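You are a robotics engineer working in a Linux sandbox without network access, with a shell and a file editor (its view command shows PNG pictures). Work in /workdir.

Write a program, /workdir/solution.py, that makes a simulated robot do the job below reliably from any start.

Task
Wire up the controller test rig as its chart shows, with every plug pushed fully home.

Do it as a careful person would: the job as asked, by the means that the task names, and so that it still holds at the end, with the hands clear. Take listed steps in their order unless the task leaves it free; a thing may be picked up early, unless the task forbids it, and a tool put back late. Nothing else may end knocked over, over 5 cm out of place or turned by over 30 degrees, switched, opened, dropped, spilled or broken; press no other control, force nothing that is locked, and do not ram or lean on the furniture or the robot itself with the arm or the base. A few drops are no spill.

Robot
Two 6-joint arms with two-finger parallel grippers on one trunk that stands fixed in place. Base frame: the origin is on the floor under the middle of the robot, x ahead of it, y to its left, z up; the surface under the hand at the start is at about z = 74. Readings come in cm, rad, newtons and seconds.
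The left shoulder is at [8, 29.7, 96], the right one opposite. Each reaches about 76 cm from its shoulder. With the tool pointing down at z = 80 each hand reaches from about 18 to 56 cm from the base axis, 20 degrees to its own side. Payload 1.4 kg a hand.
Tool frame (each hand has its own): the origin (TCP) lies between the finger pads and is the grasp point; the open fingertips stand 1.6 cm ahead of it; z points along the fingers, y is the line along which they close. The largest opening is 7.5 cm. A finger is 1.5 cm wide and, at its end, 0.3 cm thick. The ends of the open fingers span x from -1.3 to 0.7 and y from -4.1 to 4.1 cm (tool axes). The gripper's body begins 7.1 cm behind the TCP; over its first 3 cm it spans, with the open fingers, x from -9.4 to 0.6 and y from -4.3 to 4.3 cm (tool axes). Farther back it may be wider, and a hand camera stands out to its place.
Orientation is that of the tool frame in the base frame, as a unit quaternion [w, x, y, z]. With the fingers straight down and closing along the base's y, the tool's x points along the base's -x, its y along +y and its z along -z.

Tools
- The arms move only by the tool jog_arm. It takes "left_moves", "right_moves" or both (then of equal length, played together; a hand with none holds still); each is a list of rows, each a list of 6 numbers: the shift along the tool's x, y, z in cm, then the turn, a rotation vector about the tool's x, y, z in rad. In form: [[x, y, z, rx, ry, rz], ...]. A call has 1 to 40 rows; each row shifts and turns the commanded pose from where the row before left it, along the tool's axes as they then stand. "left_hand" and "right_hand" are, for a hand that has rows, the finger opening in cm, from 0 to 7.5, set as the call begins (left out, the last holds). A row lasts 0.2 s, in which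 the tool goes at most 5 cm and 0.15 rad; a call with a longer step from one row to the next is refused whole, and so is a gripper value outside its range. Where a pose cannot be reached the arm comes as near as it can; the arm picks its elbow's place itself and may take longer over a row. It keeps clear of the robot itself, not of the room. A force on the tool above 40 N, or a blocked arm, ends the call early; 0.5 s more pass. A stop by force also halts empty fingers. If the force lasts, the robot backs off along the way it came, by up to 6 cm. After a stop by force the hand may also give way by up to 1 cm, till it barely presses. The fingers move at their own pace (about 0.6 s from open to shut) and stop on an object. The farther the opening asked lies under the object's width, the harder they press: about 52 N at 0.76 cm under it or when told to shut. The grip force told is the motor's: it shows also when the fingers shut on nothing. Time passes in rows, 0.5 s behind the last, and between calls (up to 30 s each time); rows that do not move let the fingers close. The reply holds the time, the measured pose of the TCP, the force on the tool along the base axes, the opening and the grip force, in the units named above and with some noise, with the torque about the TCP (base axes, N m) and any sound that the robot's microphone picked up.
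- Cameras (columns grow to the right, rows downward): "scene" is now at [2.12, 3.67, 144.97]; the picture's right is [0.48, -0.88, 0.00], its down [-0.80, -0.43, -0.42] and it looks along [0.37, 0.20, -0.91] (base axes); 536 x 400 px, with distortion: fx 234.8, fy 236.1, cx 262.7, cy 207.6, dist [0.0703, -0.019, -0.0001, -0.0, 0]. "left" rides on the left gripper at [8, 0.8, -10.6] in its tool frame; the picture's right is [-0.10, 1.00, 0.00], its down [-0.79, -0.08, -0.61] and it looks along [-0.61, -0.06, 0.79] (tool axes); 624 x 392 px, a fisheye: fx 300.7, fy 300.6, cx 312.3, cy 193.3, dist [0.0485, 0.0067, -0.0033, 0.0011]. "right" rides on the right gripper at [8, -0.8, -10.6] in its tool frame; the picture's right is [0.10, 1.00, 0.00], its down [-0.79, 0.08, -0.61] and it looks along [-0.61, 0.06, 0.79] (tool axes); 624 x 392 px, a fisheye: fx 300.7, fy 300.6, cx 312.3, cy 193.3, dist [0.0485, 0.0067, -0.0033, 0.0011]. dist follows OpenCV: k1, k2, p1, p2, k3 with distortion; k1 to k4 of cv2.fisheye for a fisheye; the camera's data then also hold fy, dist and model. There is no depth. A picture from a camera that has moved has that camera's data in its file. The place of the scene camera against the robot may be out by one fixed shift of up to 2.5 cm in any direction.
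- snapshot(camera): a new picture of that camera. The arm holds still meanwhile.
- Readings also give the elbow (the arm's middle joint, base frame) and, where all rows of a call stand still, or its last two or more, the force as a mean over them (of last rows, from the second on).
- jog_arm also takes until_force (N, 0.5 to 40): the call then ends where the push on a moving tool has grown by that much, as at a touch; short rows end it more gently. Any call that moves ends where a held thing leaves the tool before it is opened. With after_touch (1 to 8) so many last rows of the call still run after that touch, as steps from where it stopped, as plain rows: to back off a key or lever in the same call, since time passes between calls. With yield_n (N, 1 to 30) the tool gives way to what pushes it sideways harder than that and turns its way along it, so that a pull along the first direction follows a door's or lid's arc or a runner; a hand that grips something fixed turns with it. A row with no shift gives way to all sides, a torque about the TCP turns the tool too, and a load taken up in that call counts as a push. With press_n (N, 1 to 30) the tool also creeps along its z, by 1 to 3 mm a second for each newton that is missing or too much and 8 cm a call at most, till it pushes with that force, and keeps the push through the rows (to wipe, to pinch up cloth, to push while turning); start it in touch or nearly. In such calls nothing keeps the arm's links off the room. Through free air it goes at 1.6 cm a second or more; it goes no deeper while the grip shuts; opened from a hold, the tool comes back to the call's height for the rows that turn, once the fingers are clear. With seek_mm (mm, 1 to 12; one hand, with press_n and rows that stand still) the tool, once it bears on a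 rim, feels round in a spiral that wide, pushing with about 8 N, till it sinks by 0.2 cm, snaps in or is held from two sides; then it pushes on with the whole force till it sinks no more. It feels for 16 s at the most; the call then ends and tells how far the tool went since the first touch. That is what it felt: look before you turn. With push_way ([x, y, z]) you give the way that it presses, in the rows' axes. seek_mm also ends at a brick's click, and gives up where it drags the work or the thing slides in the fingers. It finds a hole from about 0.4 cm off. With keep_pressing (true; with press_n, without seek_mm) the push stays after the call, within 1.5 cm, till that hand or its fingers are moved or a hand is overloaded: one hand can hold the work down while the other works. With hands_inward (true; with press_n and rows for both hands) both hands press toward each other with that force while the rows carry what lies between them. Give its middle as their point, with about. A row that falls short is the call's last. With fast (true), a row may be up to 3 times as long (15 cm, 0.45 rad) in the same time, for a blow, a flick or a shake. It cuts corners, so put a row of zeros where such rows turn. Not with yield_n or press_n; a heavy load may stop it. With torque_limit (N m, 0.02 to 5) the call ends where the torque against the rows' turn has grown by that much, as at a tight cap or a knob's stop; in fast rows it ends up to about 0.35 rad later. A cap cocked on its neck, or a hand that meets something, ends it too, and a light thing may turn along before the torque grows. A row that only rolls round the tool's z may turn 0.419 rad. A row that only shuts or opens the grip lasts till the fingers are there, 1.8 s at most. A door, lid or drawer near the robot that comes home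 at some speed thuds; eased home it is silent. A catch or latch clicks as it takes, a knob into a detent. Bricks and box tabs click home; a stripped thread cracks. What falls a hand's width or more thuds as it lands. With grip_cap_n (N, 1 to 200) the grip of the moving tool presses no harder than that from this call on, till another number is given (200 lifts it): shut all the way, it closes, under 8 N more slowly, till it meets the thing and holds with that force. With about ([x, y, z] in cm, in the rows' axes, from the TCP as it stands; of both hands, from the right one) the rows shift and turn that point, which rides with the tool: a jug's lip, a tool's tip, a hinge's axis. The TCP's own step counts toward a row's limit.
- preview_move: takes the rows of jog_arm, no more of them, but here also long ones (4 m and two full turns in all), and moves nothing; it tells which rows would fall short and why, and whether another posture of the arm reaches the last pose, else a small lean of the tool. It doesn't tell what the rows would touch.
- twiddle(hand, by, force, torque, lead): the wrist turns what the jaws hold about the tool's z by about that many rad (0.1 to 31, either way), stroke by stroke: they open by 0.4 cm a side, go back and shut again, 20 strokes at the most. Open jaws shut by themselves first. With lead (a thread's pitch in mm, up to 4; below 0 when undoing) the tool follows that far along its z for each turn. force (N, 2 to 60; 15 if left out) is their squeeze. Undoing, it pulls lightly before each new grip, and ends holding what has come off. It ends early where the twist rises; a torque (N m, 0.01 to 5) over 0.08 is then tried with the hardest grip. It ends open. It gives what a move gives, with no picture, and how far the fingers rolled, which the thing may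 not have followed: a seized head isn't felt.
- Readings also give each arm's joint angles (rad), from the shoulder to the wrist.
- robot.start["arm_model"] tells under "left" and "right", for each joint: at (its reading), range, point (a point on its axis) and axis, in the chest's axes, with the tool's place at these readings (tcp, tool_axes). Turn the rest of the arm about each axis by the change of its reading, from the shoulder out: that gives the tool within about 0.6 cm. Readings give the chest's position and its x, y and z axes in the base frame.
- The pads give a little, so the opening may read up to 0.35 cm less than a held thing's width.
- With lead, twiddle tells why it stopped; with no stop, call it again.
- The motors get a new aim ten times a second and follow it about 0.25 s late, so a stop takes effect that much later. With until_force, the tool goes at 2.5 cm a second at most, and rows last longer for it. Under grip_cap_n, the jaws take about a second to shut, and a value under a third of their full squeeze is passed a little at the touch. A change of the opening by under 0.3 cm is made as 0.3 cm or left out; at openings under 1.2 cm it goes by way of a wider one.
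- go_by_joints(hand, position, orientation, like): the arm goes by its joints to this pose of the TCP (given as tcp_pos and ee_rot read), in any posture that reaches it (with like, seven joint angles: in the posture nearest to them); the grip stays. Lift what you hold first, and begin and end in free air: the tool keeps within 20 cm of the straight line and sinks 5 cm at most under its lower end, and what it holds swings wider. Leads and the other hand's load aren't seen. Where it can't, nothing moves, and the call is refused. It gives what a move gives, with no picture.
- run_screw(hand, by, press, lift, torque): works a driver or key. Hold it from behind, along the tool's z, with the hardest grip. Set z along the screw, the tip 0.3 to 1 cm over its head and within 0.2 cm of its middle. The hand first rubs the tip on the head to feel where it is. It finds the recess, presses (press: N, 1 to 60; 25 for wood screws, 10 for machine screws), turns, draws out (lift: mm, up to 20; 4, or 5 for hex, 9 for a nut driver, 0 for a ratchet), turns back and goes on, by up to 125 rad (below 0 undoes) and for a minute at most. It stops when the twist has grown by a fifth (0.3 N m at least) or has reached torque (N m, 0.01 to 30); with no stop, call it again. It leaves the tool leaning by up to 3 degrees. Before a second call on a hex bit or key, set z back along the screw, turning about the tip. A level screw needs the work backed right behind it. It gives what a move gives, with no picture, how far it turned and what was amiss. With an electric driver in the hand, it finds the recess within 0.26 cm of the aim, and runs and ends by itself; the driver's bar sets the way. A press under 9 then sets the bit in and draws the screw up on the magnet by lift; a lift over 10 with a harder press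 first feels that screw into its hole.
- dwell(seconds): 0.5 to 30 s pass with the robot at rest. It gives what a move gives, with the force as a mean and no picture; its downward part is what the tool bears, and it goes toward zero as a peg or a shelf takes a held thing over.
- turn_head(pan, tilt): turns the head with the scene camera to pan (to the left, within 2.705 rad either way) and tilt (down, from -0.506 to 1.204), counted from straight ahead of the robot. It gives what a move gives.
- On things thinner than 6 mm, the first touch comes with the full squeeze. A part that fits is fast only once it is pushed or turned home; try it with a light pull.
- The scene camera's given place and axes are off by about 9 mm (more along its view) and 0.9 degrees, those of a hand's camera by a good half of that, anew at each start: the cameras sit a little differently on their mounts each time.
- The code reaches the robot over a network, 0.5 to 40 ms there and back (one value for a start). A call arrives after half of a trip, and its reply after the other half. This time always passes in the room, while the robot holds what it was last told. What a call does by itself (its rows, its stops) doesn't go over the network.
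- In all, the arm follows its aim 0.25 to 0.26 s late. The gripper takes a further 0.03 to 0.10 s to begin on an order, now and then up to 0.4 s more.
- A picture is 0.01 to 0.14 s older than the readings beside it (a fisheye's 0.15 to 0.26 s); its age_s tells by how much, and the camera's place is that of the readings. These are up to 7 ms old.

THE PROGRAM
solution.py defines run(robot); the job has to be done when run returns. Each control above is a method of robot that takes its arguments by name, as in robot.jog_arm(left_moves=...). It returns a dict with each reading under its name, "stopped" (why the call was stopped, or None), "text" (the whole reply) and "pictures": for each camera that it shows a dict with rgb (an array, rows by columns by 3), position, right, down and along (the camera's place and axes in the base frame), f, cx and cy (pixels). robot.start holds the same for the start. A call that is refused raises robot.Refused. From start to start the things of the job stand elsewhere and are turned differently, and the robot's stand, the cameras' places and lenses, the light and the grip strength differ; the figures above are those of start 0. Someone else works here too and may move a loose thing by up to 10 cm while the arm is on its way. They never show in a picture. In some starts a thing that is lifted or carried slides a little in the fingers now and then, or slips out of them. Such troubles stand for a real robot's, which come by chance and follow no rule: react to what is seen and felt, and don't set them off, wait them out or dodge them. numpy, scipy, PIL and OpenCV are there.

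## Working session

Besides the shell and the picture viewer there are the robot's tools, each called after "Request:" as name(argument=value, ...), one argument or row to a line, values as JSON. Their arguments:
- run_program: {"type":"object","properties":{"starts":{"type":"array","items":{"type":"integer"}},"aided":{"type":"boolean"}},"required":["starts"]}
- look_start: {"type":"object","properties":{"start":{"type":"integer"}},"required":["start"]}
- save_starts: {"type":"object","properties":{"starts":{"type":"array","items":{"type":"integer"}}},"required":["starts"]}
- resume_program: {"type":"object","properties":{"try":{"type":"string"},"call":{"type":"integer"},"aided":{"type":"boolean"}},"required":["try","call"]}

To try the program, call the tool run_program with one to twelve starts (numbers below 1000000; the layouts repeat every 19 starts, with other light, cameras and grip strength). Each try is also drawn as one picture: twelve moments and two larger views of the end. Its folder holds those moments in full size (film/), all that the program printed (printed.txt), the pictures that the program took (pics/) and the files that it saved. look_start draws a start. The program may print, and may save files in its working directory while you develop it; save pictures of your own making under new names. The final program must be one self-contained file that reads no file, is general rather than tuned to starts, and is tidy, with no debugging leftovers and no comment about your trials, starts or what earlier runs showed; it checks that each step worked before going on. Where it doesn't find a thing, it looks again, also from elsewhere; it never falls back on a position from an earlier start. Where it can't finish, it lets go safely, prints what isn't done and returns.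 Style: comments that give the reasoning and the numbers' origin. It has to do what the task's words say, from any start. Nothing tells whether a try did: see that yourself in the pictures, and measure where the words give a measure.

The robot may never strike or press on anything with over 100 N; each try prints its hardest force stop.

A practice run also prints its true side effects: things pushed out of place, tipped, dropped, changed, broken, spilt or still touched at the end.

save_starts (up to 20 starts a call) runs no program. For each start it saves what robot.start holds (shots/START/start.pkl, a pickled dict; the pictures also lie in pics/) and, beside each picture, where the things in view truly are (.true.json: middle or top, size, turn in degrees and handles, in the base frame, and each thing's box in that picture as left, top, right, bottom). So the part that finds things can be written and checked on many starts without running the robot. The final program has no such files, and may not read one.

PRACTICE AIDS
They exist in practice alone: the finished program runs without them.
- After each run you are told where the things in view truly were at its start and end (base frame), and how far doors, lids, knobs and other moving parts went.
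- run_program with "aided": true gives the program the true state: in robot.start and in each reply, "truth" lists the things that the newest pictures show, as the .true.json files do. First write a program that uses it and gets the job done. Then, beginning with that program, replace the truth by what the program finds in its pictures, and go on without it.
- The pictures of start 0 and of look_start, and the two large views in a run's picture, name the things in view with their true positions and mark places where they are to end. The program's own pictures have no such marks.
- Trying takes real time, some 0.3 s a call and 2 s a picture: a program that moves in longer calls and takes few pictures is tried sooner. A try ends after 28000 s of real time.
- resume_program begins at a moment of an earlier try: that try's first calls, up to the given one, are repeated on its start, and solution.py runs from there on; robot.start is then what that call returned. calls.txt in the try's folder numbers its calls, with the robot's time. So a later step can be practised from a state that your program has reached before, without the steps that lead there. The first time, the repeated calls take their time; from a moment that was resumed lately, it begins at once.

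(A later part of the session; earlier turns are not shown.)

```bash
cd /workdir && cat src/p3_arm.py src/p4_room.py
```

```text
# ---------------------------------------------------------------- the arms

STILL = np.zeros(6)
WALL = 35.3         # the wall beside the dock (rig frame), less 0.4 cm of air


class Chain:
    """An arm's six joints, from the model that the robot gives."""

    JOINTS = [0, 1, 3, 4, 5, 6]     # the third entry is no joint on this arm

    def __init__(self, start, side):
        model = start["arm_model"][side]
        self.at, self.point, self.axis, self.range = (
            np.array(model[key])[self.JOINTS] for key in ("at", "point", "axis", "range"))
        self.chest = pose(start["chest position"], np.array(start["chest axes"]).T)
        self.tool = pose(model["tcp"], Rotation.from_matrix(np.array(model["tool_axes"]).T).as_matrix())

    def joints(self, angles):
        """The tool's pose, a point on each joint's axis and these axes, in the base frame."""
        link, points, axes = self.chest, [], []
        for spin, point, axis in zip(turn(self.axis * (angles - self.at)[:, None]), self.point, self.axis):
            points.append(place(link, point))
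            axes.append(link[:3, :3] @ axis)
            link = link @ pose(point - spin @ point, spin)
        return link @ self.tool, np.array(points), np.array(axes)

    def forward(self, angles):
        """The tool's pose, and its step for a turn of each joint."""
        tool, points, axes = self.joints(angles)
        return tool, np.hstack([np.cross(axes, tool[:3, 3] - points), axes]).T

    def solve(self, goal, angles):
        for _ in range(15):
            tool, slopes = self.forward(angles)
            step = np.linalg.lstsq(slopes, difference(goal, tool), 1e-4)[0]
            angles = angles + np.clip(step, -.4, .4)
            if abs(step).max() < 1e-3:
                break
        return angles

    def allows(self, goal, angles):
        """Whether these angles put the tool at the goal, and are 0.06 rad within their ranges."""
        return (abs(difference(goal, self.forward(angles)[0])).max() < .01
                and np.all(abs(angles - self.range.mean(1)) < np.ptp(self.range, axis=1) / 2 - .06))

    def wrist(self, angles):
        """The middles of the wrist's two motors, which stand out beside the hand when it is turned."""
        _, points, axes = self.joints(angles)
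        return np.array([points[3], points[4] + 4 * axes[4] * np.sign(axes[4] @ (points[4] - points[5]))])


class Trouble(Exception):
    """A step did not work; the job looks at the bench again and goes on from what it sees."""


class Arm:
    """One arm. Its goals are true poses of the tool in the rig frame.

    The motors' readings are out by millimetres and degrees, mostly by a fixed offset
    in each joint. Every picture that shows the rig refines these offsets; what they
    leave unexplained, about 1.5 mm, is taken from the last picture. The tool also
    comes to rest beside its command; that lag is learnt and added to each goal.
    """

    # N cm/rad, from the lag of each joint against its torque. The wrist is 25 times softer.
    STIFFNESS = np.array([400, 400, 400, 15, 15, 15]) * 100.0
    SCATTER = np.diag(np.repeat([.2, .007], 3) ** 2)    # of a located pose about the offsets' one

    def __init__(self, robot, side):
        self.robot, self.side = robot, side
        self.sign = 1 if side == "left" else -1
        self.reply = robot.start
        self.chain = Chain(robot.start, side)
        self.command = self.read()
        self.first_picture = Picture(robot.start["pictures"][side])
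        self.mount = self.given_mount = inverse(self.read()) @ self.first_picture.read
        self.frame = pose()         # base frame to rig frame
        self.offsets = np.zeros(12)     # of the six joints, then of the frame
        self.doubt = np.diag(np.repeat([.02, .08, 2, .01], 3) ** 2)
        self.residue = self.lag = STILL
        self.sounds = ""
        self.mat = (110, 110, 110)

    def reading(self, name):
        return np.array(self.reply[f"{self.side}_{name}"])

    def read(self):
        w, x, y, z = self.reading("ee_rot")
        return pose(self.reading("tcp_pos"), Rotation.from_quat([x, y, z, w]).as_matrix())

    def angles(self):
        return self.reading("joint angles")[Chain.JOINTS]

    def slopes(self, read):
        """The step from a read pose to the true one for each of the offsets."""
        return np.hstack([self.chain.forward(self.chain.solve(read, self.angles()))[1], np.eye(6)])

    def error(self, read):
        return self.slopes(read) @ self.offsets + self.residue

    def learn(self, picture):
        """Take in a located picture, as a Kalman filter does."""
        read = picture.read @ inverse(self.given_mount)
        seen, slopes = difference(picture.pose @ inverse(self.mount), self.frame @ read), self.slopes(read)
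        if picture.marks >= 8:
            gain = self.doubt @ slopes.T @ inverse(slopes @ self.doubt @ slopes.T + self.SCATTER)
            self.offsets = self.offsets + gain @ (seen - slopes @ self.offsets)
            self.doubt = self.doubt - gain @ slopes @ self.doubt
        self.residue = seen - slopes @ self.offsets

    def tool(self):
        return nudged(self.frame @ self.read(), self.error(self.read()))

    def aim(self, goal):
        """The command (base frame) that brings the tool to a goal."""
        read = true = inverse(self.frame) @ goal
        for _ in range(3):
            read = nudged(true, -self.error(read))
        return nudged(read, self.lag)

    def loaded(self, goal, force, point):
        """The command that holds the tool at a goal while it exerts a force at a point (tool frame).

        A command that merely lies ahead of the tool would bend the soft wrist and
        turn the push downward, so each joint is led by its own share of the load.
        """
        angles = self.chain.solve(self.aim(goal), self.angles())
        torques = self.chain.forward(angles)[1].T @ np.r_[force, np.cross(goal[:3, :3] @ point, force)]
        return self.chain.forward(angles + torques / self.STIFFNESS)[0]

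    def rows(self, commands, pace):
        """Rows that lead from the present command through the given ones, pace cm at most each."""
        rows = []
        for start, end in zip([self.command] + commands, commands):
            step = difference(end, start)
            count = int(max(np.linalg.norm(step[:3]) / pace, np.linalg.norm(step[3:]) / .14)) + 1
            for k in range(count):
                axes = nudged(start, step * k / count)[:3, :3]
                rows.append(np.r_[step[:3] @ axes, step[3:] @ axes] / count)
        return rows

    def jog(self, rows, opening=None, **options):
        """Run rows and keep track of the commanded pose; returns why they were stopped."""
        if len(rows) > 40:
            return self.jog(rows[:40], opening, **options) or self.jog(rows[40:], **options)
        options[self.side + "_moves"] = [row.tolist() for row in rows]
        if opening is not None:
            options[self.side + "_hand"] = float(opening)
        self.reply = self.robot.jog_arm(**options)
        self.sounds += str(self.reply.get("heard", ""))
        command = functools.reduce(np.matmul, [pose(row[:3], turn(row[3:])) for row in rows], self.command)
        stopped = self.reply["stopped"] or ("out of reach" if "out of reach" in self.reply["text"] else None)
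        # A call that ends early makes the measured pose the commanded one.
        self.command = self.read() if stopped else command
        log(self, 'jog', len(rows), opening, stopped)  #DBG
        return stopped

    def send(self, commands, pace=4.0, rest=2, **options):
        """Go through commands; the rows of rest let the arm stop before a picture is taken."""
        return self.jog(self.rows(commands, pace) + [STILL] * rest, **options)

    def settling(self, goal, point):
        """Commands that rock the tool less and less about a point of it (tool frame), and end at the goal.

        This works every joint loose from its friction, so the tool comes to rest within
        0.6 mm of its aim; without it, small corrections do nothing and then overshoot.
        """
        command = self.aim(goal)
        centre = place(command, point)
        spins = [turn([0, angle, angle]) for angle in np.repeat([.04, -.028, .018, -.01, .004], 2)]
        return [pose(centre - spin @ centre, spin) @ command for spin in spins] + [command]

    def move(self, *goals, about=None, **options):
        """Go through goals in free air; with about, settle that point exactly on the last."""
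        commands = [self.aim(goal) for goal in goals] + ([] if about is None else self.settling(goals[-1], about))
        stopped = self.send(commands, **options)
        miss = difference(self.command, self.read())
        if stopped or np.linalg.norm(miss[:3]) > 2.5:
            log(self, 'MISS', D(miss), D(self.lag), self.tool()[:3, 3], self.angles())  #DBG
            self.command = self.read()
            raise Trouble(f"the {self.side} arm did not get where it was sent")
        # Friction makes each single lag a millimetre or two unsure, so it is averaged.
        self.lag = self.lag + .6 * (miss - self.lag)

    def allows(self, goal):
        """Whether the joints reach this pose, with the wrist's motors (3 cm in radius) off the wall."""
        command = self.aim(goal)
        angles = self.chain.solve(command, self.angles())
        wrist = place(goal @ inverse(command), self.chain.wrist(angles))
        return self.chain.allows(command, angles) and wrist[:, 1].max() + 3 < WALL

    def perch(self, x, y, lean):
        """A pose high over the mat. The wrist's pitch runs out up there, so it may lie lower and nearer."""
        goals = [pose([x - .3 * k, y + self.sign * k, 20 - .45 * k], hand_axes(lean + .5 * k)) for k in range(16)]
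        return next(filter(self.allows, goals), goals[-1])

    def grip(self, opening):
        self.jog([STILL] * 3, opening)
        return float(self.reading("finger_gap"))

    def reaches(self, *goals):
        """Whether the arm can go through these goals without meeting its limits or the robot."""
        rows = self.rows([self.aim(goal) for goal in goals], 8.0)
        if len(rows) > 40:
            return False
        reply = self.robot.preview_move(**{self.side + "_moves": [row.tolist() for row in rows]})
        log(self, 'preview', reply["text"][:200])  #DBG
        return "fall short" not in reply["text"]

    def snapshot(self):
        reply = self.robot.snapshot(camera=self.side)
        self.sounds += str(reply.get("heard", ""))
        return Picture(reply["pictures"][self.side], self.mat)

    def look(self):
        """A picture, placed in the rig frame by the landmarks if enough of them show."""
        picture = self.snapshot()
        read = picture.read @ inverse(self.given_mount)
        guess = nudged(self.frame @ read, self.error(read)) @ self.mount
        picture.pose = guess.copy()
        slopes = self.slopes(read)
        slack = np.sqrt(np.diag(slopes @ self.doubt @ slopes.T + 3 * self.SCATTER)).reshape(2, 3).max(1)
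        picture.marks = locate(picture, slack)
        # Three or four landmarks may be mistaken ones; they count if they bear the guess out.
        surprise = abs(difference(picture.pose, guess)) / np.repeat(slack, 3)
        log(self, 'look', picture.marks, D(difference(picture.pose @ inverse(self.mount), guess @ inverse(self.mount))), slack * [10, 57])  #DBG
        if picture.marks >= 5 or (picture.marks >= 3 and surprise.max() < 2.5):
            self.learn(picture)
        else:
            picture.pose = guess
        picture.tool = picture.pose @ inverse(self.mount)
        return picture

    def find_rig(self, places):
        """Look for the rig from these places (base frame), then learn how the camera sits."""
        pictures = [self.first_picture]
        for position, lean in places:
            self.send([pose(position, hand_axes(lean))], rest=3, opening=7.5)
            pictures.append(self.snapshot())
            pictures[-1].marks = search_front(pictures[-1])
            if pictures[-1].marks >= 10:
                break
        else:
            return False
        picture = pictures[-1]
        self.frame = pose(picture.pose[:3, 3] - picture.read[:3, 3])
        # Over the light mat the dark fingers show best.
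        for x, lean in ((-17, 3), (-14, -8)):
            self.move(self.perch(x, 16 * self.sign, lean))
            pictures.append(self.snapshot())
        above = self.tool() @ self.mount
        seen = picture.holds(picture.pixels(ABOVE, above))
        self.mat = np.median(pictures[-1].sample(pictures[-1].rgb, ABOVE, above)[seen], axis=0) + 1
        mount, share = find_mount(pictures, self.mount, float(self.reading("finger_gap")))
        log(self, 'mount', share, D(difference(mount, self.mount)), self.frame[:3, 3], self.mat)  #DBG
        if share < .5:
            return False
        self.mount = mount
        self.learn(picture)
        return True


# ---------------------------------------------------------------- room for the hand

LOOKING = 3.0       # the fingers' opening while the hands look at the bench
SUPPLY = np.array([(x, y, z) for x in (0, 10) for y in FRONTS[2][:2] for z in (MAT, FRONTS[2][2])])
CORD = 34.0         # each cord's length between its strain reliefs


def hand_points(opening):
    """Points on the hand's outside in the tool frame: fingers, rail, camera and motor."""
    half = opening / 2
    far_edge = np.array([(-.58, half + .3, 1.6), (-2.66, half + .7, -1), (-4, half + 1, -2.2),
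                         (-6.5, half + 1.6, -3.8), (-9.4, half + 2.7, -5.5), (-9.4, 4.3, -9.5)])
    points = np.vstack([np.linspace(far_edge[:-1], far_edge[1:], 6).reshape(-1, 3),
                        [(.55, half + .3, 1.6), (.6, half + 2.7, -6.5), (.6, 4.3, -9.5),
                         (10.2, 2.3, -12.5), (8.7, 2.3, -14), (-11.5, 3, -15)]])
    return np.vstack([points, points * [1, -1, 1]])


def hand_fits(tool, opening):
    """Whether the hand keeps off the wall, the fronts and what stands 2 cm behind them."""
    x, y, z = place(tool, hand_points(opening)).T
    hits = (y > WALL) | ((x > 2) & (z < 15))
    for left, right, top, _ in FRONTS:
        hits |= (x > -.1) & (y < left + .3) & (y > right - .3) & (z < top + .2)
    return not hits.any()


class Plug:
    """A plug as it was last seen, with the pictures that both hands took of the bench then."""

    def __init__(self, name, where, pictures, socket=None):
        self.name, self.kind, self.pose, self.pictures = name, KINDS[name], where, pictures
        self.socket = socket        # the socket that it hangs in, if it isn't on the mat

    def at(self, back):
        return place(self.pose, [-back, 0, 0])


def cord_curve(first, second):
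    """How a lead lies between two plug poses, as points on the mat.

    The cord is stiff: it leaves each plug along its axis and bends evenly into a U.
    Its direction is taken as a cubic along its length; two terms are free to make the ends meet.
    """
    left, right = sorted((first, second), key=lambda where: -where[1, 3])
    start, end = (place(where, [-3.8, 0, 0])[:2] @ [1, 1j] for where in (left, right))
    s = (np.arange(50) + .5) / 50
    even = (1 - s) * (yaw_of(left) - np.pi) + s * yaw_of(right)
    bends = np.array([s * (1 - s), s * (1 - s) * (1 - 2 * s)])
    terms = np.zeros(2)
    for _ in range(8):
        steps = CORD / 50 * np.exp(1j * (even + terms @ bends))
        miss, slopes = start + steps.sum() - end, 1j * bends @ steps
        terms -= np.clip(np.linalg.lstsq([slopes.real, slopes.imag], [miss.real, miss.imag], 1e-3)[0], -3, 3)
    cord = start + np.cumsum(steps)
    return np.vstack([place(where, np.outer([0, -1.3, -2.6, -3.8], [1, 0, 0]))[:, :2] for where in (left, right)]
                     + [np.c_[cord.real, cord.imag]])


def covered(kind, where, curve):
    """How likely (0..1) a cord that is expected on this curve spoils the grip on a plug at this pose.

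    A finger needs about 1.2 cm beside the plug, and a cord lies up to 1.5 cm off its curve.
    """
    body = place(where, [[-.5, 0, 0], [-1.5, 0, 0], [-2.5, 0, 0]])[:, None, :2]
    room = np.linalg.norm(body - curve, axis=2).min() - kind.width / 2
    return np.clip((3 - room) / 2.2, 0, 1) ** 2


def seat(socket):
    return pose([0, SOCKETS[socket][0], 0])


class Order:
    """How much the cords get in the way of the plugs that still wait, whichever goes in first.

    places holds where each waiting plug lies, sockets where it is to go, and
    wiring which kind of plug belongs in each socket of the chart.
    """

    def __init__(self, places, sockets, wiring):
        self.places, self.sockets = places, sockets
        self.mates, self.far_seats = {}, {}
        for plug in places:
            colour = plug.kind.colour
            self.mates[plug] = next((p for p in places if p is not plug and p.kind.colour == colour), None)
            self.far_seats[plug] = next(seat(socket) for socket, name in wiring.items()
                                        if KINDS[name].colour == colour and socket != sockets[plug])
        self.harms = {(plug, second): self.harm(plug, seat(sockets[plug]), second)
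                      for plug in places for second in (False, True)}
        self.least = functools.cache(self.least)

    def curve(self, plug, where, second):
        """The plug's lead with it at this pose; second says that its other end is in by then."""
        mate = self.mates[plug]
        return cord_curve(where, self.far_seats[plug] if second or not mate else self.places[mate])

    def harm(self, plug, goal, second):
        """What moving a plug does to each other one: its cord covers it, or at least sweeps it along."""
        start = self.places[plug]
        curves = [self.curve(plug, nudged(start, share * difference(goal, start)), second) for share in (.4, .7, 1)]
        return {other: max(weight * covered(other.kind, where, curve) for weight, curve in zip((.15, .25, 1), curves))
                for other, where in self.places.items() if other.kind.colour != plug.kind.colour}

    def starting_with(self, plug, waiting):
        """The least harm in all, if this one of the waiting plugs goes in first."""
        rest = waiting - {plug}
        harm = self.harms[plug, self.mates[plug] not in waiting]
        return sum(harm.get(other, 0) for other in rest) + self.least(rest)

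    def least(self, waiting):
        return min((self.starting_with(plug, waiting) for plug in waiting), default=0.0)


class Grip:
    """A way to take a plug: the hand's lean (degrees), and how far behind the shoulder
    the fingers' lowest corner comes down. The hand may be tilted to the right (degrees),
    away from the wall; a reversed hand faces the plug's cord."""

    def __init__(self, lean, back, tilt=0, reverse=False):
        self.lean, self.back, self.tilt, self.reverse = lean, back, tilt, reverse
        self.room = 0.0             # free width (cm) beside the plug, where the fingers go
        self.straddles = False      # whether another cord would run between the fingers
        self.shed = 0.0             # how far to draw the plug back from under a cord on its nose

    def measure(self, plug, cords):
        """Note what lies in this grip's way; cords are points in the plug's level frame."""
        along, across, height = cords[:, 0], abs(cords[:, 1]) - plug.kind.width / 2, cords[:, 2] - MAT
        # A finger is 1.13 cm wide at its end, and widens at 39 degrees and thickens at 10 from there.
        ahead = (along + self.back) * (-1 if self.reverse else 1)
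        rear, front = np.maximum(0, np.tan(np.radians([self.lean, 39 - self.lean])))
        beside = (ahead > -.3 - rear * height) & (ahead < 1.3 + front * height)
        self.room = (across - .2 * height)[beside].min(initial=3.0)
        self.straddles = bool((across[beside] < .1).any())
        nose = along[(across < .1) & (along > -self.back) & (along < plug.kind.tip + .6)]
        self.shed = plug.kind.tip + 1 - nose.min() if len(nose) else 0.0

    def axes(self, yaw):
        return turn([np.radians(self.tilt), 0, 0]) @ hand_axes(self.lean, yaw + np.pi * self.reverse)

    def opening(self, kind):
        # Each finger needs its 0.3 cm of thickness and some air out of the room beside the plug.
        return kind.width + 2 * np.clip(.55 * (self.room - .2), .3, .8)

    def tool(self, plug, above=0.0):
        axes = self.axes(yaw_of(plug.pose))
        corner = plug.at(self.back) + [0, 0, above - plug.kind.height / 2]
        tool = pose(corner - axes @ CORNER, axes)
        # Leant backward, the fingers' other corner is the lower one; tilted, one finger is lower.
        tool[2, 3] += 1.13 * max(0, axes[2, 0]) + abs(axes[2, 1]) * self.opening(plug.kind) / 2
        return tool


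def fill_hulls(picture, solids):
    """A mask of the pixels that these convex solids (rig frame) cover, and 2 px round them."""
    mask = np.zeros(picture.grey.shape, np.uint8)
    for solid in solids:
        cv2.fillConvexPoly(mask, cv2.convexHull(picture.pixels(solid).round().astype(np.int32)), 1)
    return cv2.dilate(mask, np.ones((5, 5)))


def cords_near(plug):
    """Points of the other plugs and cords round a plug, in its level frame.

    Plugged cords hang up to 3 cm over the mat, so one picture would misplace them.
    A point counts where both hands' cameras show the same colour, or can't see it.
    """
    kind = plug.kind
    grid = np.stack(np.meshgrid(np.arange(-6, 3, .1), np.arange(-4, 4.05, .1), np.arange(MAT + .2, .3, .35)), -1)
    grid = grid.reshape(len(grid), -1, 3)
    points = place(pose([*plug.pose[:2, 3], 0], heading(yaw_of(plug.pose))), grid)
    own = [place(plug.pose, part) for part in kind.parts + [cone(-kind.length, .3, -6, .5)]]
    low = grid[..., 2] < plug.pose[2, 3] + kind.height / 2
    nearest = min(plug.pictures, key=lambda picture: abs(picture.pose[1, 3] - plug.pose[1, 3]))
    shown, blind = [], []
    for picture in plug.pictures:
        uv = picture.pixels(points).astype(np.float32)
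        hand = [place(picture.tool, part) for parts in finger_parts(LOOKING) for part in parts]
        masks = [picture.leads[colour] for colour in COLOURS]
        masks += [fill_hulls(picture, solids) for solids in (own, hand, [SUPPLY])]
        *colours, on_plug, on_hand, on_supply = (cv2.remap(mask, uv, None, cv2.INTER_LINEAR) > .4 for mask in masks)
        colours[COLOURS.index(kind.colour)] &= ~on_plug & (abs(grid[..., 1]) > kind.width / 2 + .6)
        colours[COLOURS.index("blue")] &= ~on_supply
        shown.append(colours)
        blind.append([on_plug & low & (picture is not nearest) | on_hand | on_supply | ~picture.holds(uv)])
    shown, blind = np.array(shown), np.array(blind)
    taken = ((shown | blind).all(0) & shown.any(0)).any(0)
    # Nothing else can be inside the plug or under it.
    taken &= (abs(grid[..., 1]) > kind.width / 2) | (grid[..., 0] > 0) | ~low
    return grid[taken & (points[..., 0] < -.3)]
```

```bash
cd /workdir && cat src/p5_job.py; cat dbg.py
```

```text
# ---------------------------------------------------------------- handling one plug

class Errand:
    """One arm takes one plug, and pushes it into a socket or lays it down elsewhere."""

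    def __init__(self, arm, plug, grip):
        self.arm, self.plug, self.grip, self.kind = arm, plug, grip, plug.kind
        self.held = None            # the plug's pose in the tool frame
        self.picture = None         # the last picture of it there

    def way_in(self):
        """Down to the plug. The hand comes in from the front, since the robot's stand overhangs the mat."""
        over = self.grip.tool(self.plug, 5.0)
        over[0, 3] = max(over[0, 3], min(over[0, 3] + 4, -11))
        high = nudged(over, [min(0, -7 - over[0, 3]), 0, 6, 0, 0, 0])
        return high, over, self.grip.tool(self.plug, 1.7), self.grip.tool(self.plug)

    def confirm(self):
        """From above the plug: is it still where it was seen? Someone may have moved it."""
        picture = self.arm.look()
        if not self.plug.socket:
            where, share = fit_lying(picture, self.kind, self.plug.pose, (12, 8, 5, 3, 2, 1.5))
            log(self.arm, 'confirm', picture.marks, round(share, 2), D(difference(where, self.plug.pose)))  #DBG
            if share > .5 and np.linalg.norm(where[:3, 3] - self.plug.pose[:3, 3]) > (.3 if picture.marks >= 5 else 1):
                self.plug.pose = where
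        self.refit(picture)

    def refit(self, picture):
        if self.plug.socket:
            where, share = fit_plugged(picture, self.kind, self.plug.socket)
        else:
            where, share = fit_near(picture, self.kind, self.plug.pose, (.7, .3, .01, .03, .3),
                                    self.arm.reading("finger_gap"), (12, 8, 5, 3, 2, 1.5))
        log(self.arm, 'refit', picture.marks, round(share, 2), D(difference(where, self.plug.pose)))  #DBG
        if share < .4 or abs(where[2, 3] - self.plug.pose[2, 3]) > .6:
            raise Trouble("the plug is no longer where it was seen")
        self.plug.pose = where

    def off_aim(self, above):
        """How far the fingers are from their place: along the plug, across it and upward."""
        corners = [place(tool, CORNER) for tool in (self.arm.tool(), self.grip.tool(self.plug, above))]
        return (corners[0] - corners[1]) @ heading(yaw_of(self.plug.pose))

    def take(self):
        arm, kind = self.arm, self.kind
        opening = self.grip.opening(kind)
        arm.move(*self.way_in()[:2], opening=opening)
        self.confirm()
        play = (opening - kind.width) / 2
        for above in (1.7, .8):
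            for _ in range(4):
                arm.move(self.grip.tool(self.plug, above), pace=2.0, about=CORNER)
                self.refit(arm.look())
                along, across, _ = self.off_aim(above)
                log(arm, 'hover', above, self.off_aim(above))  #DBG
                if abs(across) < .35 * play and abs(along) < .15 * (1 + above):
                    break
        self.touch_down()
        gap = arm.grip(0)
        log(arm, 'gap', gap, kind.width)  #DBG
        # The pads give by about 0.1 cm; a cord caught beside the plug would add 0.4.
        if not -.3 < gap - kind.width < .12:
            raise Trouble("the fingers did not shut on the plug alone")
        # The jaws have centred the plug and lined it up; its place along them has stayed.
        picture = arm.look()
        held = inverse(picture.tool) @ self.plug.pose
        middle = place(held, [-self.grip.back, 0, 0]) * [1, 0, 1]
        along, across = held[:3, 0] * [1, 0, 1], np.array([0, np.sign(held[1, 1]), 0])
        along /= np.linalg.norm(along)
        self.held = pose(middle + self.grip.back * along, np.c_[along, across, np.cross(along, across)])
        self.watch(picture)
        log(arm, 'held', place(inverse(self.held), CORNER))  #DBG

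    def touch_down(self):
        """The plugs are 1 cm high, so the fingertips have to come within 2 mm of the mat."""
        arm = self.arm
        for _ in range(3):
            drop = np.clip(self.off_aim(0)[2] - .08, 0, 1.3)
            arm.send([nudged(arm.command, [0, 0, -drop, 0, 0, 0])], pace=.3)
            self.refit(arm.look())
            log(arm, 'down', self.off_aim(0), arm.reading('ft_force'))  #DBG
            # On the way down the joints' friction reads as up to 7 N. More is the mat, which
            # gives 5 N for each mm, and fingers that press on it would jam as they shut.
            pressing = arm.reading("ft_force")[2]
            if pressing > 9:
                arm.send([nudged(arm.command, [0, 0, (pressing - 3) / 50, 0, 0, 0])])
            if pressing > 9 or self.off_aim(0)[2] < .18:
                break

    def watch(self, picture=None):
        """See how the plug sits in the fingers now; returns its pose in the rig frame."""
        kind = self.kind
        if self.arm.reading("finger_gap") < kind.width - .45:
            self.held = None
            raise Trouble("the plug slipped out of the fingers")
        picture = self.picture = picture or self.arm.look()
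        u, v = picture.pixels((picture.tool @ self.held)[:3, 3]).astype(int)
        # Against the blue supply, a blue plug has no outline.
        if kind.colour == "blue" and fill_hulls(picture, [SUPPLY])[v - 10:v + 10, u - 15:u + 15].any():
            return picture.tool @ self.held

        def fit(held, reaches):
            # The jaws fix it sideways, but it can slide and pivot between them.
            return fit_near(picture, kind, picture.tool @ held, (.04, .2, .005, .1, .01), kind.width + .1, reaches)

        where, share = fit(self.held, (5, 3, 2, 1.5))
        if share < .6:
            guesses = [nudged(pose(axes=turn([0, pitch, 0])) @ self.held, [shift, 0, 0, 0, 0, 0])
                       for pitch in (-.25, 0, .25) for shift in (-.5, 0, .5)]
            moved, better = max((fit(guess, (8, 5, 3, 2, 1.5)) for guess in guesses), key=lambda fit: fit[1])
            if better > max(.7, share + .15):
                where, share = moved, better
        if share < .3:
            raise Trouble("the plug can't be made out in the fingers")
        self.held = inverse(picture.tool) @ where
        log(self.arm, 'watch', picture.marks, round(share, 2), 'sh', where[:3, 3], 'rot', D(difference(where, pose()))[3:], 'c', place(inverse(self.held), CORNER))  #DBG
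        return where

    def snagged(self, socket):
        """Whether another lead's cord rides on the plug; the fingers would pinch it against the device."""
        kind = self.kind
        x, y, z = np.meshgrid(np.linspace(-kind.length, kind.tip, 12), np.linspace(-.4, .4, 8) * kind.width,
                              kind.height / 2 + np.array([.15, .4]))
        points = place(self.picture.tool @ self.held, np.stack([x, y, z], -1).reshape(8, -1, 3))
        # The supply's own front is blue.
        others = set(COLOURS) - {kind.colour, "blue" if socket == "12 V" else None}
        log(self.arm, 'snag', max((self.picture.sample(self.picture.leads[colour], points) > .6).mean() for colour in others))  #DBG
        return any((self.picture.sample(self.picture.leads[colour], points) > .6).mean() > .12 for colour in others)

    def holding(self, where):
        """The tool's pose that puts the plug at this pose."""
        return where @ inverse(self.held)

    def lift(self, height):
        """Raise the plug to a height, and forward from under the stand's edge."""
        start = self.arm.tool()
        rise = height - (start @ self.held)[2, 3]
        drawn = nudged(start, np.r_[-self.grip.shed * self.plug.pose[:2, 0], .2, 0, 0, 0])
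        if self.grip.shed and self.arm.reaches(drawn):
            self.arm.move(nudged(start, [0, 0, .3, 0, 0, 0]), drawn, pace=1.0, rest=0)
            start = drawn
        ahead = np.clip(-11 - start[0, 3], 0, 4)
        self.arm.move(nudged(start, [0, 0, 1.5, 0, 0, 0]), nudged(start, [ahead, 0, rise, 0, 0, 0]), pace=1.5)
        self.watch()

    def before(self, socket, gap, height=0.0):
        """The tool's pose that holds the plug's tip this far before a socket."""
        return self.holding(pose([-gap - self.kind.tip, SOCKETS[socket][0], height]))

    def tip(self):
        return place(self.held, [self.kind.tip, 0, 0])

    def tip_offset(self, where, socket):
        return place(where, [self.kind.tip, 0, 0]) - [0, SOCKETS[socket][0], 0]

    def insert(self, socket, height):
        """Carry the plug to its socket at this height and push it home."""
        arm = self.arm
        if not self.plug.socket:
            self.lift(height)
            self.check_grip(socket)
            arm.move(self.before(socket, 2.5, height), pace=2.5)
            self.watch()
        # The tip's height is seen least well, so the later tries aim higher and lower.
        for rise in (0, 0, .12, -.12):
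            self.check_grip(socket)
            arm.move(self.before(socket, 1.3, rise), pace=1.0, about=self.tip())
            self.watch()
            if self.snagged(socket):
                raise Trouble("another cord has caught on the plug")
            for _ in range(3):
                arm.move(self.before(socket, .5, rise), pace=1.0, about=self.tip())
                if np.linalg.norm(self.tip_offset(self.watch(), socket)[1:] - [0, rise]) < .12:
                    break
            if self.push(socket, rise):
                return
        raise Trouble(f"the plug did not go home in {socket}")

    def check_grip(self, socket):
        seated = self.before(socket, -self.kind.tip)
        # Leant by over 52 degrees, the hand would put its camera on the mat.
        if not hand_fits(seated, self.kind.width) or -seated[2, 2] < np.cos(np.radians(52)):
            raise Trouble("with this grip the hand would meet the rig")

    def push(self, socket, rise):
        """Push with a growing force till the plug snaps home; returns whether it did."""
        arm, y = self.arm, SOCKETS[socket][0]
        arm.sounds = ""
        arm.send(arm.settling(self.before(socket, .2, rise), self.tip()) + [arm.aim(self.before(socket, -.2, rise))])
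        where = self.watch()
        trim = np.array([0, 0, rise])
        for force, sway in PUSHES:
            offset = self.tip_offset(where, socket) - [0, 0, rise]
            if force < 4 and offset[0] > .35:
                continue
            # On the device's face the tip sticks till the soft wrist is bent well toward the mouth.
            trim = np.array([0, 0, rise]) - (offset[0] < .3) * np.clip(1.5 * offset * [0, 1, 1], -.4, .4)
            shoulder = [where[0, 3] + .1, y, 0] + trim
            circle = [[0, 1.5 * sway * np.sin(a), sway * np.cos(a)] for a in np.arange(8) * np.pi / 4]
            # Beyond 22 N the wrist would count as blocked; a push that dips a little eases it.
            load = np.array([force, 0, -1.4 * max(0, force - 22)])
            stopped = arm.send([arm.loaded(self.holding(pose(shoulder + step)), load, self.held[:3, 3])
                                for step in np.array(circle + [[0, 0, 0]])], pace=.6)
            where = self.watch()
            log(arm, 'push', force, arm.sounds, self.tip_offset(where, socket), 'trim', trim, arm.reading('ft_force'), stopped)  #DBG
            # On the face, a tip seems up to 0.2 cm deep; in the mouth it is deeper by 12 N.
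            if "snap" in arm.sounds or stopped or (force >= 12 and where[0, 3] + self.kind.tip < .2 + (force > 12) / 10):
                break
        # A little of the push stays, so that easing off doesn't pull the plug out again.
        rest = self.holding(pose([where[0, 3], y, 0] + trim))
        arm.send([arm.loaded(rest, np.array([1.5, 0, 0]), self.held[:3, 3])], pace=1.5)
        log(arm, 'RESULT', socket, arm.sounds, force, where[:3, 3] - [0, y, 0], arm.reading('ft_force'))  #DBG
        return "snap" in arm.sounds and "pop" not in arm.sounds

    def lay(self, where, height):
        """Carry the plug at this height, and set it down with the hand leant as it took it."""
        arm = self.arm
        tool = pose(axes=hand_axes(self.grip.lean, yaw_of(where) + np.pi * self.grip.reverse))
        lowest = min(place(tool @ self.held, self.kind.parts[0])[:, 2].min(),
                     place(tool, [CORNER, CORNER * [-1, 1, 1]])[:, 2].min())
        tool[:3, 3] = np.r_[where[:2, 3] - (tool @ self.held)[:2, 3], MAT - lowest]
        arm.move(nudged(tool, [0, 0, max(.6, height - where[2, 3]), 0, 0, 0]), pace=2.5)
        arm.look()
        arm.move(nudged(tool, [0, 0, .8, 0, 0, 0]), pace=1.5)
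        drop = arm.look().tool[2, 3] - tool[2, 3] - .15
        arm.send([nudged(arm.command, [0, 0, -drop, 0, 0, 0])], pace=.3)

    def let_go(self):
        """Open, and rise clear of the plug and the devices."""
        arm = self.arm
        opening = max(arm.reading("finger_gap"), self.kind.width)
        if arm.reading("grip_force") > 5:
            opening = arm.grip(min(7.5, opening + 1.2))
        self.held = None
        here = arm.tool()
        if here[2, 3] < 6:
            raised = nudged(here, [-.2, 0, 1.6, 0, 0, 0])
            arm.send([arm.aim(raised)], pace=.8, rest=0)
            # A stiff cord can turn a plug that is let go, and wedge it between the fingers.
            arm.grip(max([opening] + [wide for wide in (4, 5) if hand_fits(raised, wide)]))
            x, z = here[[0, 2], 3]
            ahead = np.clip(-11 - x, -.3, 4)
            arm.send([arm.aim(nudged(here, step)) for step in
                      ([ahead, 0, max(2, 3 - z), 0, 0, 0], [np.clip(x + ahead, -11, -7) - x, 0, 9 - z, 0, 0, 0])],
                     pace=2.0, rest=0)


# Force (N) and the radius (cm) of a small circling that helps the tip into the mouth.
PUSHES = [(2.5, .25), (3, .4), (7, .2), (12, .15), (16, .15), (19, .2), (22, .2), (25, .25), (28, .25)]


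# ---------------------------------------------------------------- the job

WIRING = {"HEADSET": "audio", "AUDIO": "audio", "DATA": "slim", "PAD 2": "wide",
          "POWER": "barrel", "12 V": "barrel", "VIDEO": "video", "IN": "video"}
# Where the hands look from: x, y (to each hand's side) and lean. The second view shows the sockets.
VIEWS = [(-16.5, 16, 3), (-9, 14, 3), (-17, 23, -10), (-12, 12, -12)]


class Job:
    def __init__(self, robot):
        self.robot = robot
        self.arms = [Arm(robot, "left"), Arm(robot, "right")]
        self.wiring = WIRING
        self.home = set()
        self.setbacks = []          # (kind, place, grip) of each try that failed
        self.laid_aside = []        # the socket of each plug that was laid elsewhere
        self.pictures = []

    def open_sockets(self, name):
        return sorted((s for s in self.wiring if self.wiring[s] == name and s not in self.home),
                      key=lambda s: SOCKETS[s][0])

    def look_round(self, view):
        x, y, lean = view
        # The arm that worked last goes first, to make way.
        for arm in sorted(self.arms, key=lambda arm: arm.tool()[2, 3]):
            with contextlib.suppress(Trouble):
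                arm.move(arm.perch(x, y * arm.sign, lean), opening=LOOKING)
        return [picture for picture in (arm.look() for arm in self.arms) if picture.marks >= 5]

    def check_sockets(self, pictures):
        """Renew which plugs are home; returns those that hang in their socket only part way."""
        loose = []
        for socket, name in self.wiring.items():
            fits = [(*fit_plugged(p, KINDS[name], socket), p) for p in pictures]
            where, share, _ = max(fits, key=lambda fit: fit[1] - .01 * abs(fit[2].pose[1, 3] - fit[0][1, 3]))
            log(self.arms[0], 'check', socket, round(share, 2), where[:3, 3] - [0, SOCKETS[socket][0], 0])  #DBG
            # A plug that has not snapped in stands 0.3 cm or more proud.
            if share > .55 and where[0, 3] > -.2:
                self.home.add(socket)
            elif share > .55:
                self.home.discard(socket)
                loose.append(Plug(name, where, pictures, socket))
            elif share < .3:
                self.home.discard(socket)
        return loose

    def survey(self):
        """The plugs that are not home yet, looked for from more places until none is missing."""
        found, loose = [], []
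        self.pictures = []
        for view in VIEWS:
            pictures = self.look_round(view)
            self.pictures += pictures
            if view is VIEWS[1] and pictures:
                loose = self.check_sockets(pictures)
            for picture in pictures:
                for colour in COLOURS:
                    found += [(share - .006 * abs(where[1, 3] - picture.pose[1, 3]), Plug(name, where, pictures))
                              for share, name, where in find_plugs(picture, colour) if where[0, 3] < -.5]
            plugs = list(loose)
            for _, plug in sorted(found, key=lambda fit: -fit[0]):
                wanted = len(self.open_sockets(plug.name)) - sum(other.name == plug.name for other in plugs)
                if wanted > 0 and all(axis_gap(plug.pose, other.pose) > .8 for other in plugs):
                    plugs.append(plug)
            if len(plugs) + len(self.home) == len(self.wiring) and (plugs or view is VIEWS[1]):
                break
        log(self.arms[0], 'SURVEY', VIEWS.index(view), [p.marks for p in self.pictures], ' '.join('%s(%.1f,%.1f,%+.0f)' % (p.name, *p.pose[:2, 3], np.degrees(yaw_of(p.pose))) for p in plugs))  #DBG
        return plugs

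    def match(self, plugs):
        """Each plug's socket. A lead's two like ends are not crossed."""
        sockets = {plug: plug.socket for plug in plugs if plug.socket}
        for name in KINDS:
            alike = sorted((p for p in plugs if p.name == name and not p.socket), key=lambda p: p.pose[1, 3])
            free = [socket for socket in self.open_sockets(name) if socket not in sockets.values()]
            if len(alike) < len(free):
                free.sort(key=lambda s: min([abs(SOCKETS[s][0] - p.pose[1, 3]) for p in alike], default=0))
            sockets.update(zip(alike, free))
        return sockets

    def grips(self, plug, socket):
        """The ways to take a plug, as (cost, grip, whether it can go into its socket so).

        A cost of 1 is about the risk of one more careful pick.
        """
        cords = cords_near(plug)
        grips = [Grip(lean, back) for lean in (40, 36, 32) for back in (1.9, 2.2, 1.6)]
        if not plug.socket:
            grips += [Grip(lean, back, 0, reverse) for lean in (22, 8, -15) for back, reverse in
                      ((1.9, False), (1.3, False), (2.6, False), (.9, True))]
            grips += [Grip(lean, 1.9, tilt) for lean in (40, 22, 8) for tilt in (7, 14) if plug.pose[1, 3] > 22]
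        for grip in grips:
            grip.measure(plug, cords)
            tool = grip.tool(plug)
            turned = abs(np.arctan2(-tool[0, 1], tool[1, 1]))
            if not hand_fits(tool, grip.opening(plug.kind)) or turned > (1.1 if grip.lean > 30 else 1.9):
                continue
            cost = min(15, 12 * np.exp(.8 - 4 * grip.room)) + .5 * abs(grip.back - 1.9) + 4 * grip.straddles
            cost += (grip.tilt / 8) ** 2
            cost += sum(1 + 4 * (abs(grip.back - other.back) < .4 and abs(grip.lean - other.lean) < 10)
                        for name, spot, other in self.setbacks
                        if name == plug.name and np.linalg.norm(spot - plug.pose[:3, 3]) < 2)
            if not plug.socket:
                yield cost + abs(grip.lean - 22) / 25 + grip.reverse, grip, False
            # 0.25 cm of margin for the grip landing nearer to the shoulder than planned.
            seated = nudged(seat(socket) @ inverse(plug.pose) @ Grip(grip.lean, grip.back).tool(plug), [.25, 0, 0, 0, 0, 0])
            if grip.lean > 30 and hand_fits(seated, plug.kind.width + 1.2):
                yield cost + (40 - grip.lean) / 10 + 10 * grip.straddles + 2 * (grip.shed > 0), grip, True

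    def choose(self, plugs):
        """The best next errand with its socket, and the spot if the plug is to be laid elsewhere first."""
        sockets = self.match(plugs)
        places = {plug: plug.pose for plug in sockets}
        order, waiting = Order(places, sockets, self.wiring), frozenset(places)
        grips = {plug: list(self.grips(plug, sockets[plug])) for plug in places}
        direct = [(cost + 10 * order.starting_with(plug, waiting), plug, grip, None)
                  for plug in places for cost, grip, fits in grips[plug] if fits]
        log(self.arms[0], 'order', ' '.join('%s:%.2f' % (sockets[p], order.starting_with(p, waiting)) for p in places))  #DBG
        choice = self.first_in_reach([option for option in direct if option[0] < 4], sockets)
        if choice is None:
            aside = []
            for plug in (plug for plug in places if not plug.socket):
                risk, spot = self.free_spot(plug, order)
                risk += 4 + 3 * self.laid_aside.count(sockets[plug])
                risk += 10 * Order({**places, plug: spot}, sockets, self.wiring).least(waiting)
                aside += [(cost + risk, plug, grip, spot) for cost, grip, fits in grips[plug] if not fits]
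            choice = self.first_in_reach(direct + aside, sockets)
        draw_top(self, plugs, order, choice)  #DBG
        return choice

    def first_in_reach(self, options, sockets):
        """The cheapest of these (cost, plug, grip, spot) that an arm can do."""
        trials = []
        for cost, plug, grip, spot in options:
            goal = seat(sockets[plug]) if spot is None else spot
            for arm in self.arms:
                # Across the robot's middle an arm stretches, and its wrist runs out of travel.
                across = arm.sign * (arm.frame[1, 3] - (plug.pose[1, 3] + goal[1, 3]) / 2)
                trials.append((cost + .3 * max(0, across), Errand(arm, plug, grip), goal, spot))
        for cost, errand, goal, spot in sorted(trials, key=lambda trial: trial[0]):
            arm, way = errand.arm, errand.way_in()
            end = goal @ inverse(errand.plug.pose) @ Grip(errand.grip.lean, errand.grip.back).tool(errand.plug)
            if all(map(arm.allows, (*way, end))):
                self.make_way(arm)
                if arm.reaches(*way):
                    log(arm, 'CHOSEN', errand.plug.name, sockets[errand.plug], 'cost %.1f room %.2f %s shed %.1f' % (cost, errand.grip.room, errand.grip.straddles, errand.grip.shed), errand.grip.lean, errand.grip.back, errand.grip.tilt, errand.grip.reverse, '' if spot is None else spot[:2, 3])  #DBG
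                    return errand, sockets[errand.plug], spot
        return None

    def free_spot(self, plug, order):
        """Where to lay a plug, facing the rig and clear of all cords now and later: (cost, pose)."""
        taken = np.zeros(TOP_X.shape, bool)
        for picture in self.pictures[:2]:
            near = abs(TOP_Y - picture.pose[1, 3]) < 20
            for colour in set(COLOURS) - {plug.kind.colour}:
                taken |= near & (picture.sample(picture.leads[colour], ABOVE) > .5)
        free = cv2.distanceTransform((~taken).astype(np.uint8), cv2.DIST_L2, 3) / TOP_RES
        curves = [cord_curve(*(seat(socket) for socket, name in self.wiring.items() if KINDS[name].colour == colour))
                  for colour in COLOURS if colour != plug.kind.colour]
        lane, here = SOCKETS[order.sockets[plug]][0], plug.pose[:3, 3]

        def cost(spot):
            x, y, _ = place(spot, np.linspace([0, 0, 0], [-3.5, 0, 0], 8)).T
            clear = free[(-x * TOP_RES).astype(int), ((40 - y) * TOP_RES).astype(int)].min()
            return (4 * max(0, plug.kind.width / 2 + 1.6 - clear) + .05 * abs(y[0] - lane)
                    + .05 * np.linalg.norm(spot[:3, 3] - here) + 10 * sum(order.harm(plug, spot, False).values()))

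        # A plug that is let go springs round to point away from where its cord rests, 12 cm behind it.
        x0, y0, _ = plug.at(12)
        spots = [pose([x, y, MAT + plug.kind.height / 2], heading(np.clip(np.arctan2(y - y0, x - x0), -.55, .55)))
                 for x in (-4.5, -6.5, -8.5, -11) for y in np.arange(max(-30, min(lane, here[1]) - 6), min(27, max(lane, here[1]) + 6), .7)]
        spot = min(spots, key=lambda spot: cost(spot) + 6 * sum(covered(plug.kind, spot, curve) for curve in curves))
        return cost(spot), spot

    def make_way(self, arm):
        """Send the other arm to its own side."""
        other = self.arms[self.arms[0] is arm]
        goal = other.perch(-14, 26 if other.side == "left" else -40, 8)
        if np.linalg.norm(difference(goal, other.tool())[:3]) > 3:
            other.send([other.aim(goal)], rest=0)

    def carry_height(self, start, end):
        """As low as may be, so that a plug that slips has little way to fall; but over plugged cords."""
        low, high = min(start, end) - 2, max(start, end) + 2
        return 1.7 if any(low < SOCKETS[socket][0] < high for socket in self.home) else 0.0

    def do(self, errand, socket, spot):
        plug = errand.plug
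        setback = (plug.name, plug.pose[:3, 3], errand.grip)
        try:
            errand.take()
            if spot is None:
                errand.insert(socket, self.carry_height(plug.pose[1, 3], SOCKETS[socket][0]))
                self.home.add(socket)
            else:
                self.laid_aside.append(socket)
                height = self.carry_height(plug.pose[1, 3], spot[1, 3]) or -1.0
                errand.lift(height)
                if errand.grip.reverse:
                    # The wrist can't swing a reversed plug all the way round in one go.
                    spot = pose(spot[:3, 3] - [1.5, 0, 0], heading(np.copysign(1.6, yaw_of(plug.pose))))
                errand.lay(spot, height)
        except Trouble as trouble:
            print(f"{plug.kind.colour} lead: {trouble}")
            log(errand.arm, 'TROUBLE', trouble)  #DBG
            self.setbacks.append(setback)
            if errand.held is not None:
                where = errand.arm.tool() @ errand.held
                spot = pose([min(where[0, 3], -6), where[1, 3], MAT + plug.kind.height / 2], heading(yaw_of(where)))
                with contextlib.suppress(Trouble):
                    errand.lay(spot, where[2, 3])
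        errand.let_go()

    def run(self):
        for arm in self.arms:
            # Leant forward, a hand's camera sees the whole bench past its fingers.
            arm.send([pose([32, 28 * arm.sign, 97], hand_axes(20))], rest=0)
        for arm in self.arms:
            places = [([34, y, 93], 35) for y in ((22, 30, 12) if arm.side == "left" else (-6, 2, -16))]
            if not arm.find_rig(places):
                print("Not done: the test rig was not found.")
                return
            self.make_way(self.arms[self.arms[0] is arm])
        for _ in range(30):
            plugs = self.survey()
            choice = self.choose(plugs)
            if choice is None:
                break
            self.do(*choice)
        missing = [socket for socket in self.wiring if socket not in self.home]
        print("Not done: no plug is home in " + ", ".join(missing) if missing else "All plugs are home.")


def run(robot):
    Job(robot).run()


np.set_printoptions(precision=2,suppress=True,linewidth=250)
def D(d): return np.r_[d[:3]*10,np.degrees(d[3:])]
LOGF=[];NP=[0]
def log(arm,*a):
    if not LOGF: LOGF.append(open('log.txt','w'))
    if a[0]=='jog' and not a[-1] and not arm.reply.get('heard'): return
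    if a[0]=='jog': a=a[:3]+((a[3] or '')[:300],arm.reply.get('heard'),arm.reading('ft_force'),arm.reading('wrist_torque'),arm.tool()[:3,3],arm.angles())
    if a[0]=='look' and a[1]>=5 and np.abs(a[2][:3]).max()<4: return
    if a[0]=='preview' and 'every row' in a[1]: return
    print('%.0f %s #%d'%(arm.reply['clock'],arm.side[0],NP[0]),*a,file=LOGF[0],flush=True)
_snap=Arm.snapshot
def _snapshot(self):
    NP[0]+=1;return _snap(self)
Arm.snapshot=_snapshot
TOPS=[]
def draw_top(job,plugs,order,choice):
    chosen,spot=(choice[0].plug,choice[2]) if choice else (None,None)
    if not job.pictures: return
    X,Y=np.meshgrid(3-np.arange(34*9)/9,38-np.arange(74*9)/9,indexing='ij')
    P=np.stack([X,Y,np.full(X.shape,MAT+.4)],-1);ps=job.pictures[:2]
    im=np.where((Y>0)[...,None],ps[0].sample(ps[0].rgb,P),ps[-1].sample(ps[-1].rgb,P))
    im=np.ascontiguousarray(np.clip(im*140/ps[0].level,0,255).astype(np.uint8))
    px=lambda q:(np.c_[38-np.reshape(q,(-1,2))[:,1],3-np.reshape(q,(-1,2))[:,0]]*9).round().astype(np.int32)
    for pl in plugs:
        c=place(pose([*pl.pose[:2,3],0],heading(yaw_of(pl.pose))),cords_near(pl))
        for u,v in np.unique(px(c[:,:2]),axis=0):
            if 0<=v<im.shape[0] and 0<=u<im.shape[1] and (u+v)%2: im[v,u]=255
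        cv2.polylines(im,[px([pl.at(0)[:2],pl.at(2.7)[:2]])],False,(0,0,0),1)
    if chosen is not None:
        cv2.circle(im,tuple(map(int,px(chosen.at(1.3)[:2])[0])),22,(255,0,255),1)
        cv2.polylines(im,[px(order.curve(chosen,seat(choice[1]) if spot is None else spot,False)[8:])],False,(255,0,255),1)
        if spot is not None: cv2.circle(im,tuple(map(int,px(spot[:2,3])[0])),6,(255,0,255),2)
    cv2.putText(im,'%d t%.0f'%(len(TOPS),job.arms[0].reply['clock']),(3,300),0,.5,(255,255,0),1)
    TOPS.append(im);ims=TOPS+[im*0]*(-len(TOPS)%3)
    cv2.imwrite('tops.png',np.vstack([np.hstack(ims[i:i+3]) for i in range(0,len(ims),3)])[...,::-1])
    import pickle
    with open('tops.pkl','ab') as f: pickle.dump(dict(n=NP[0],home=set(job.home),pics=[(p.pose,p.tool,p.marks) for p in job.pictures],mats=[a.mat for a in job.arms],plugs=[(p.name,p.pose,p.socket) for p in plugs],chosen=None if chosen is None else plugs.index(chosen),spot=spot),f)
```

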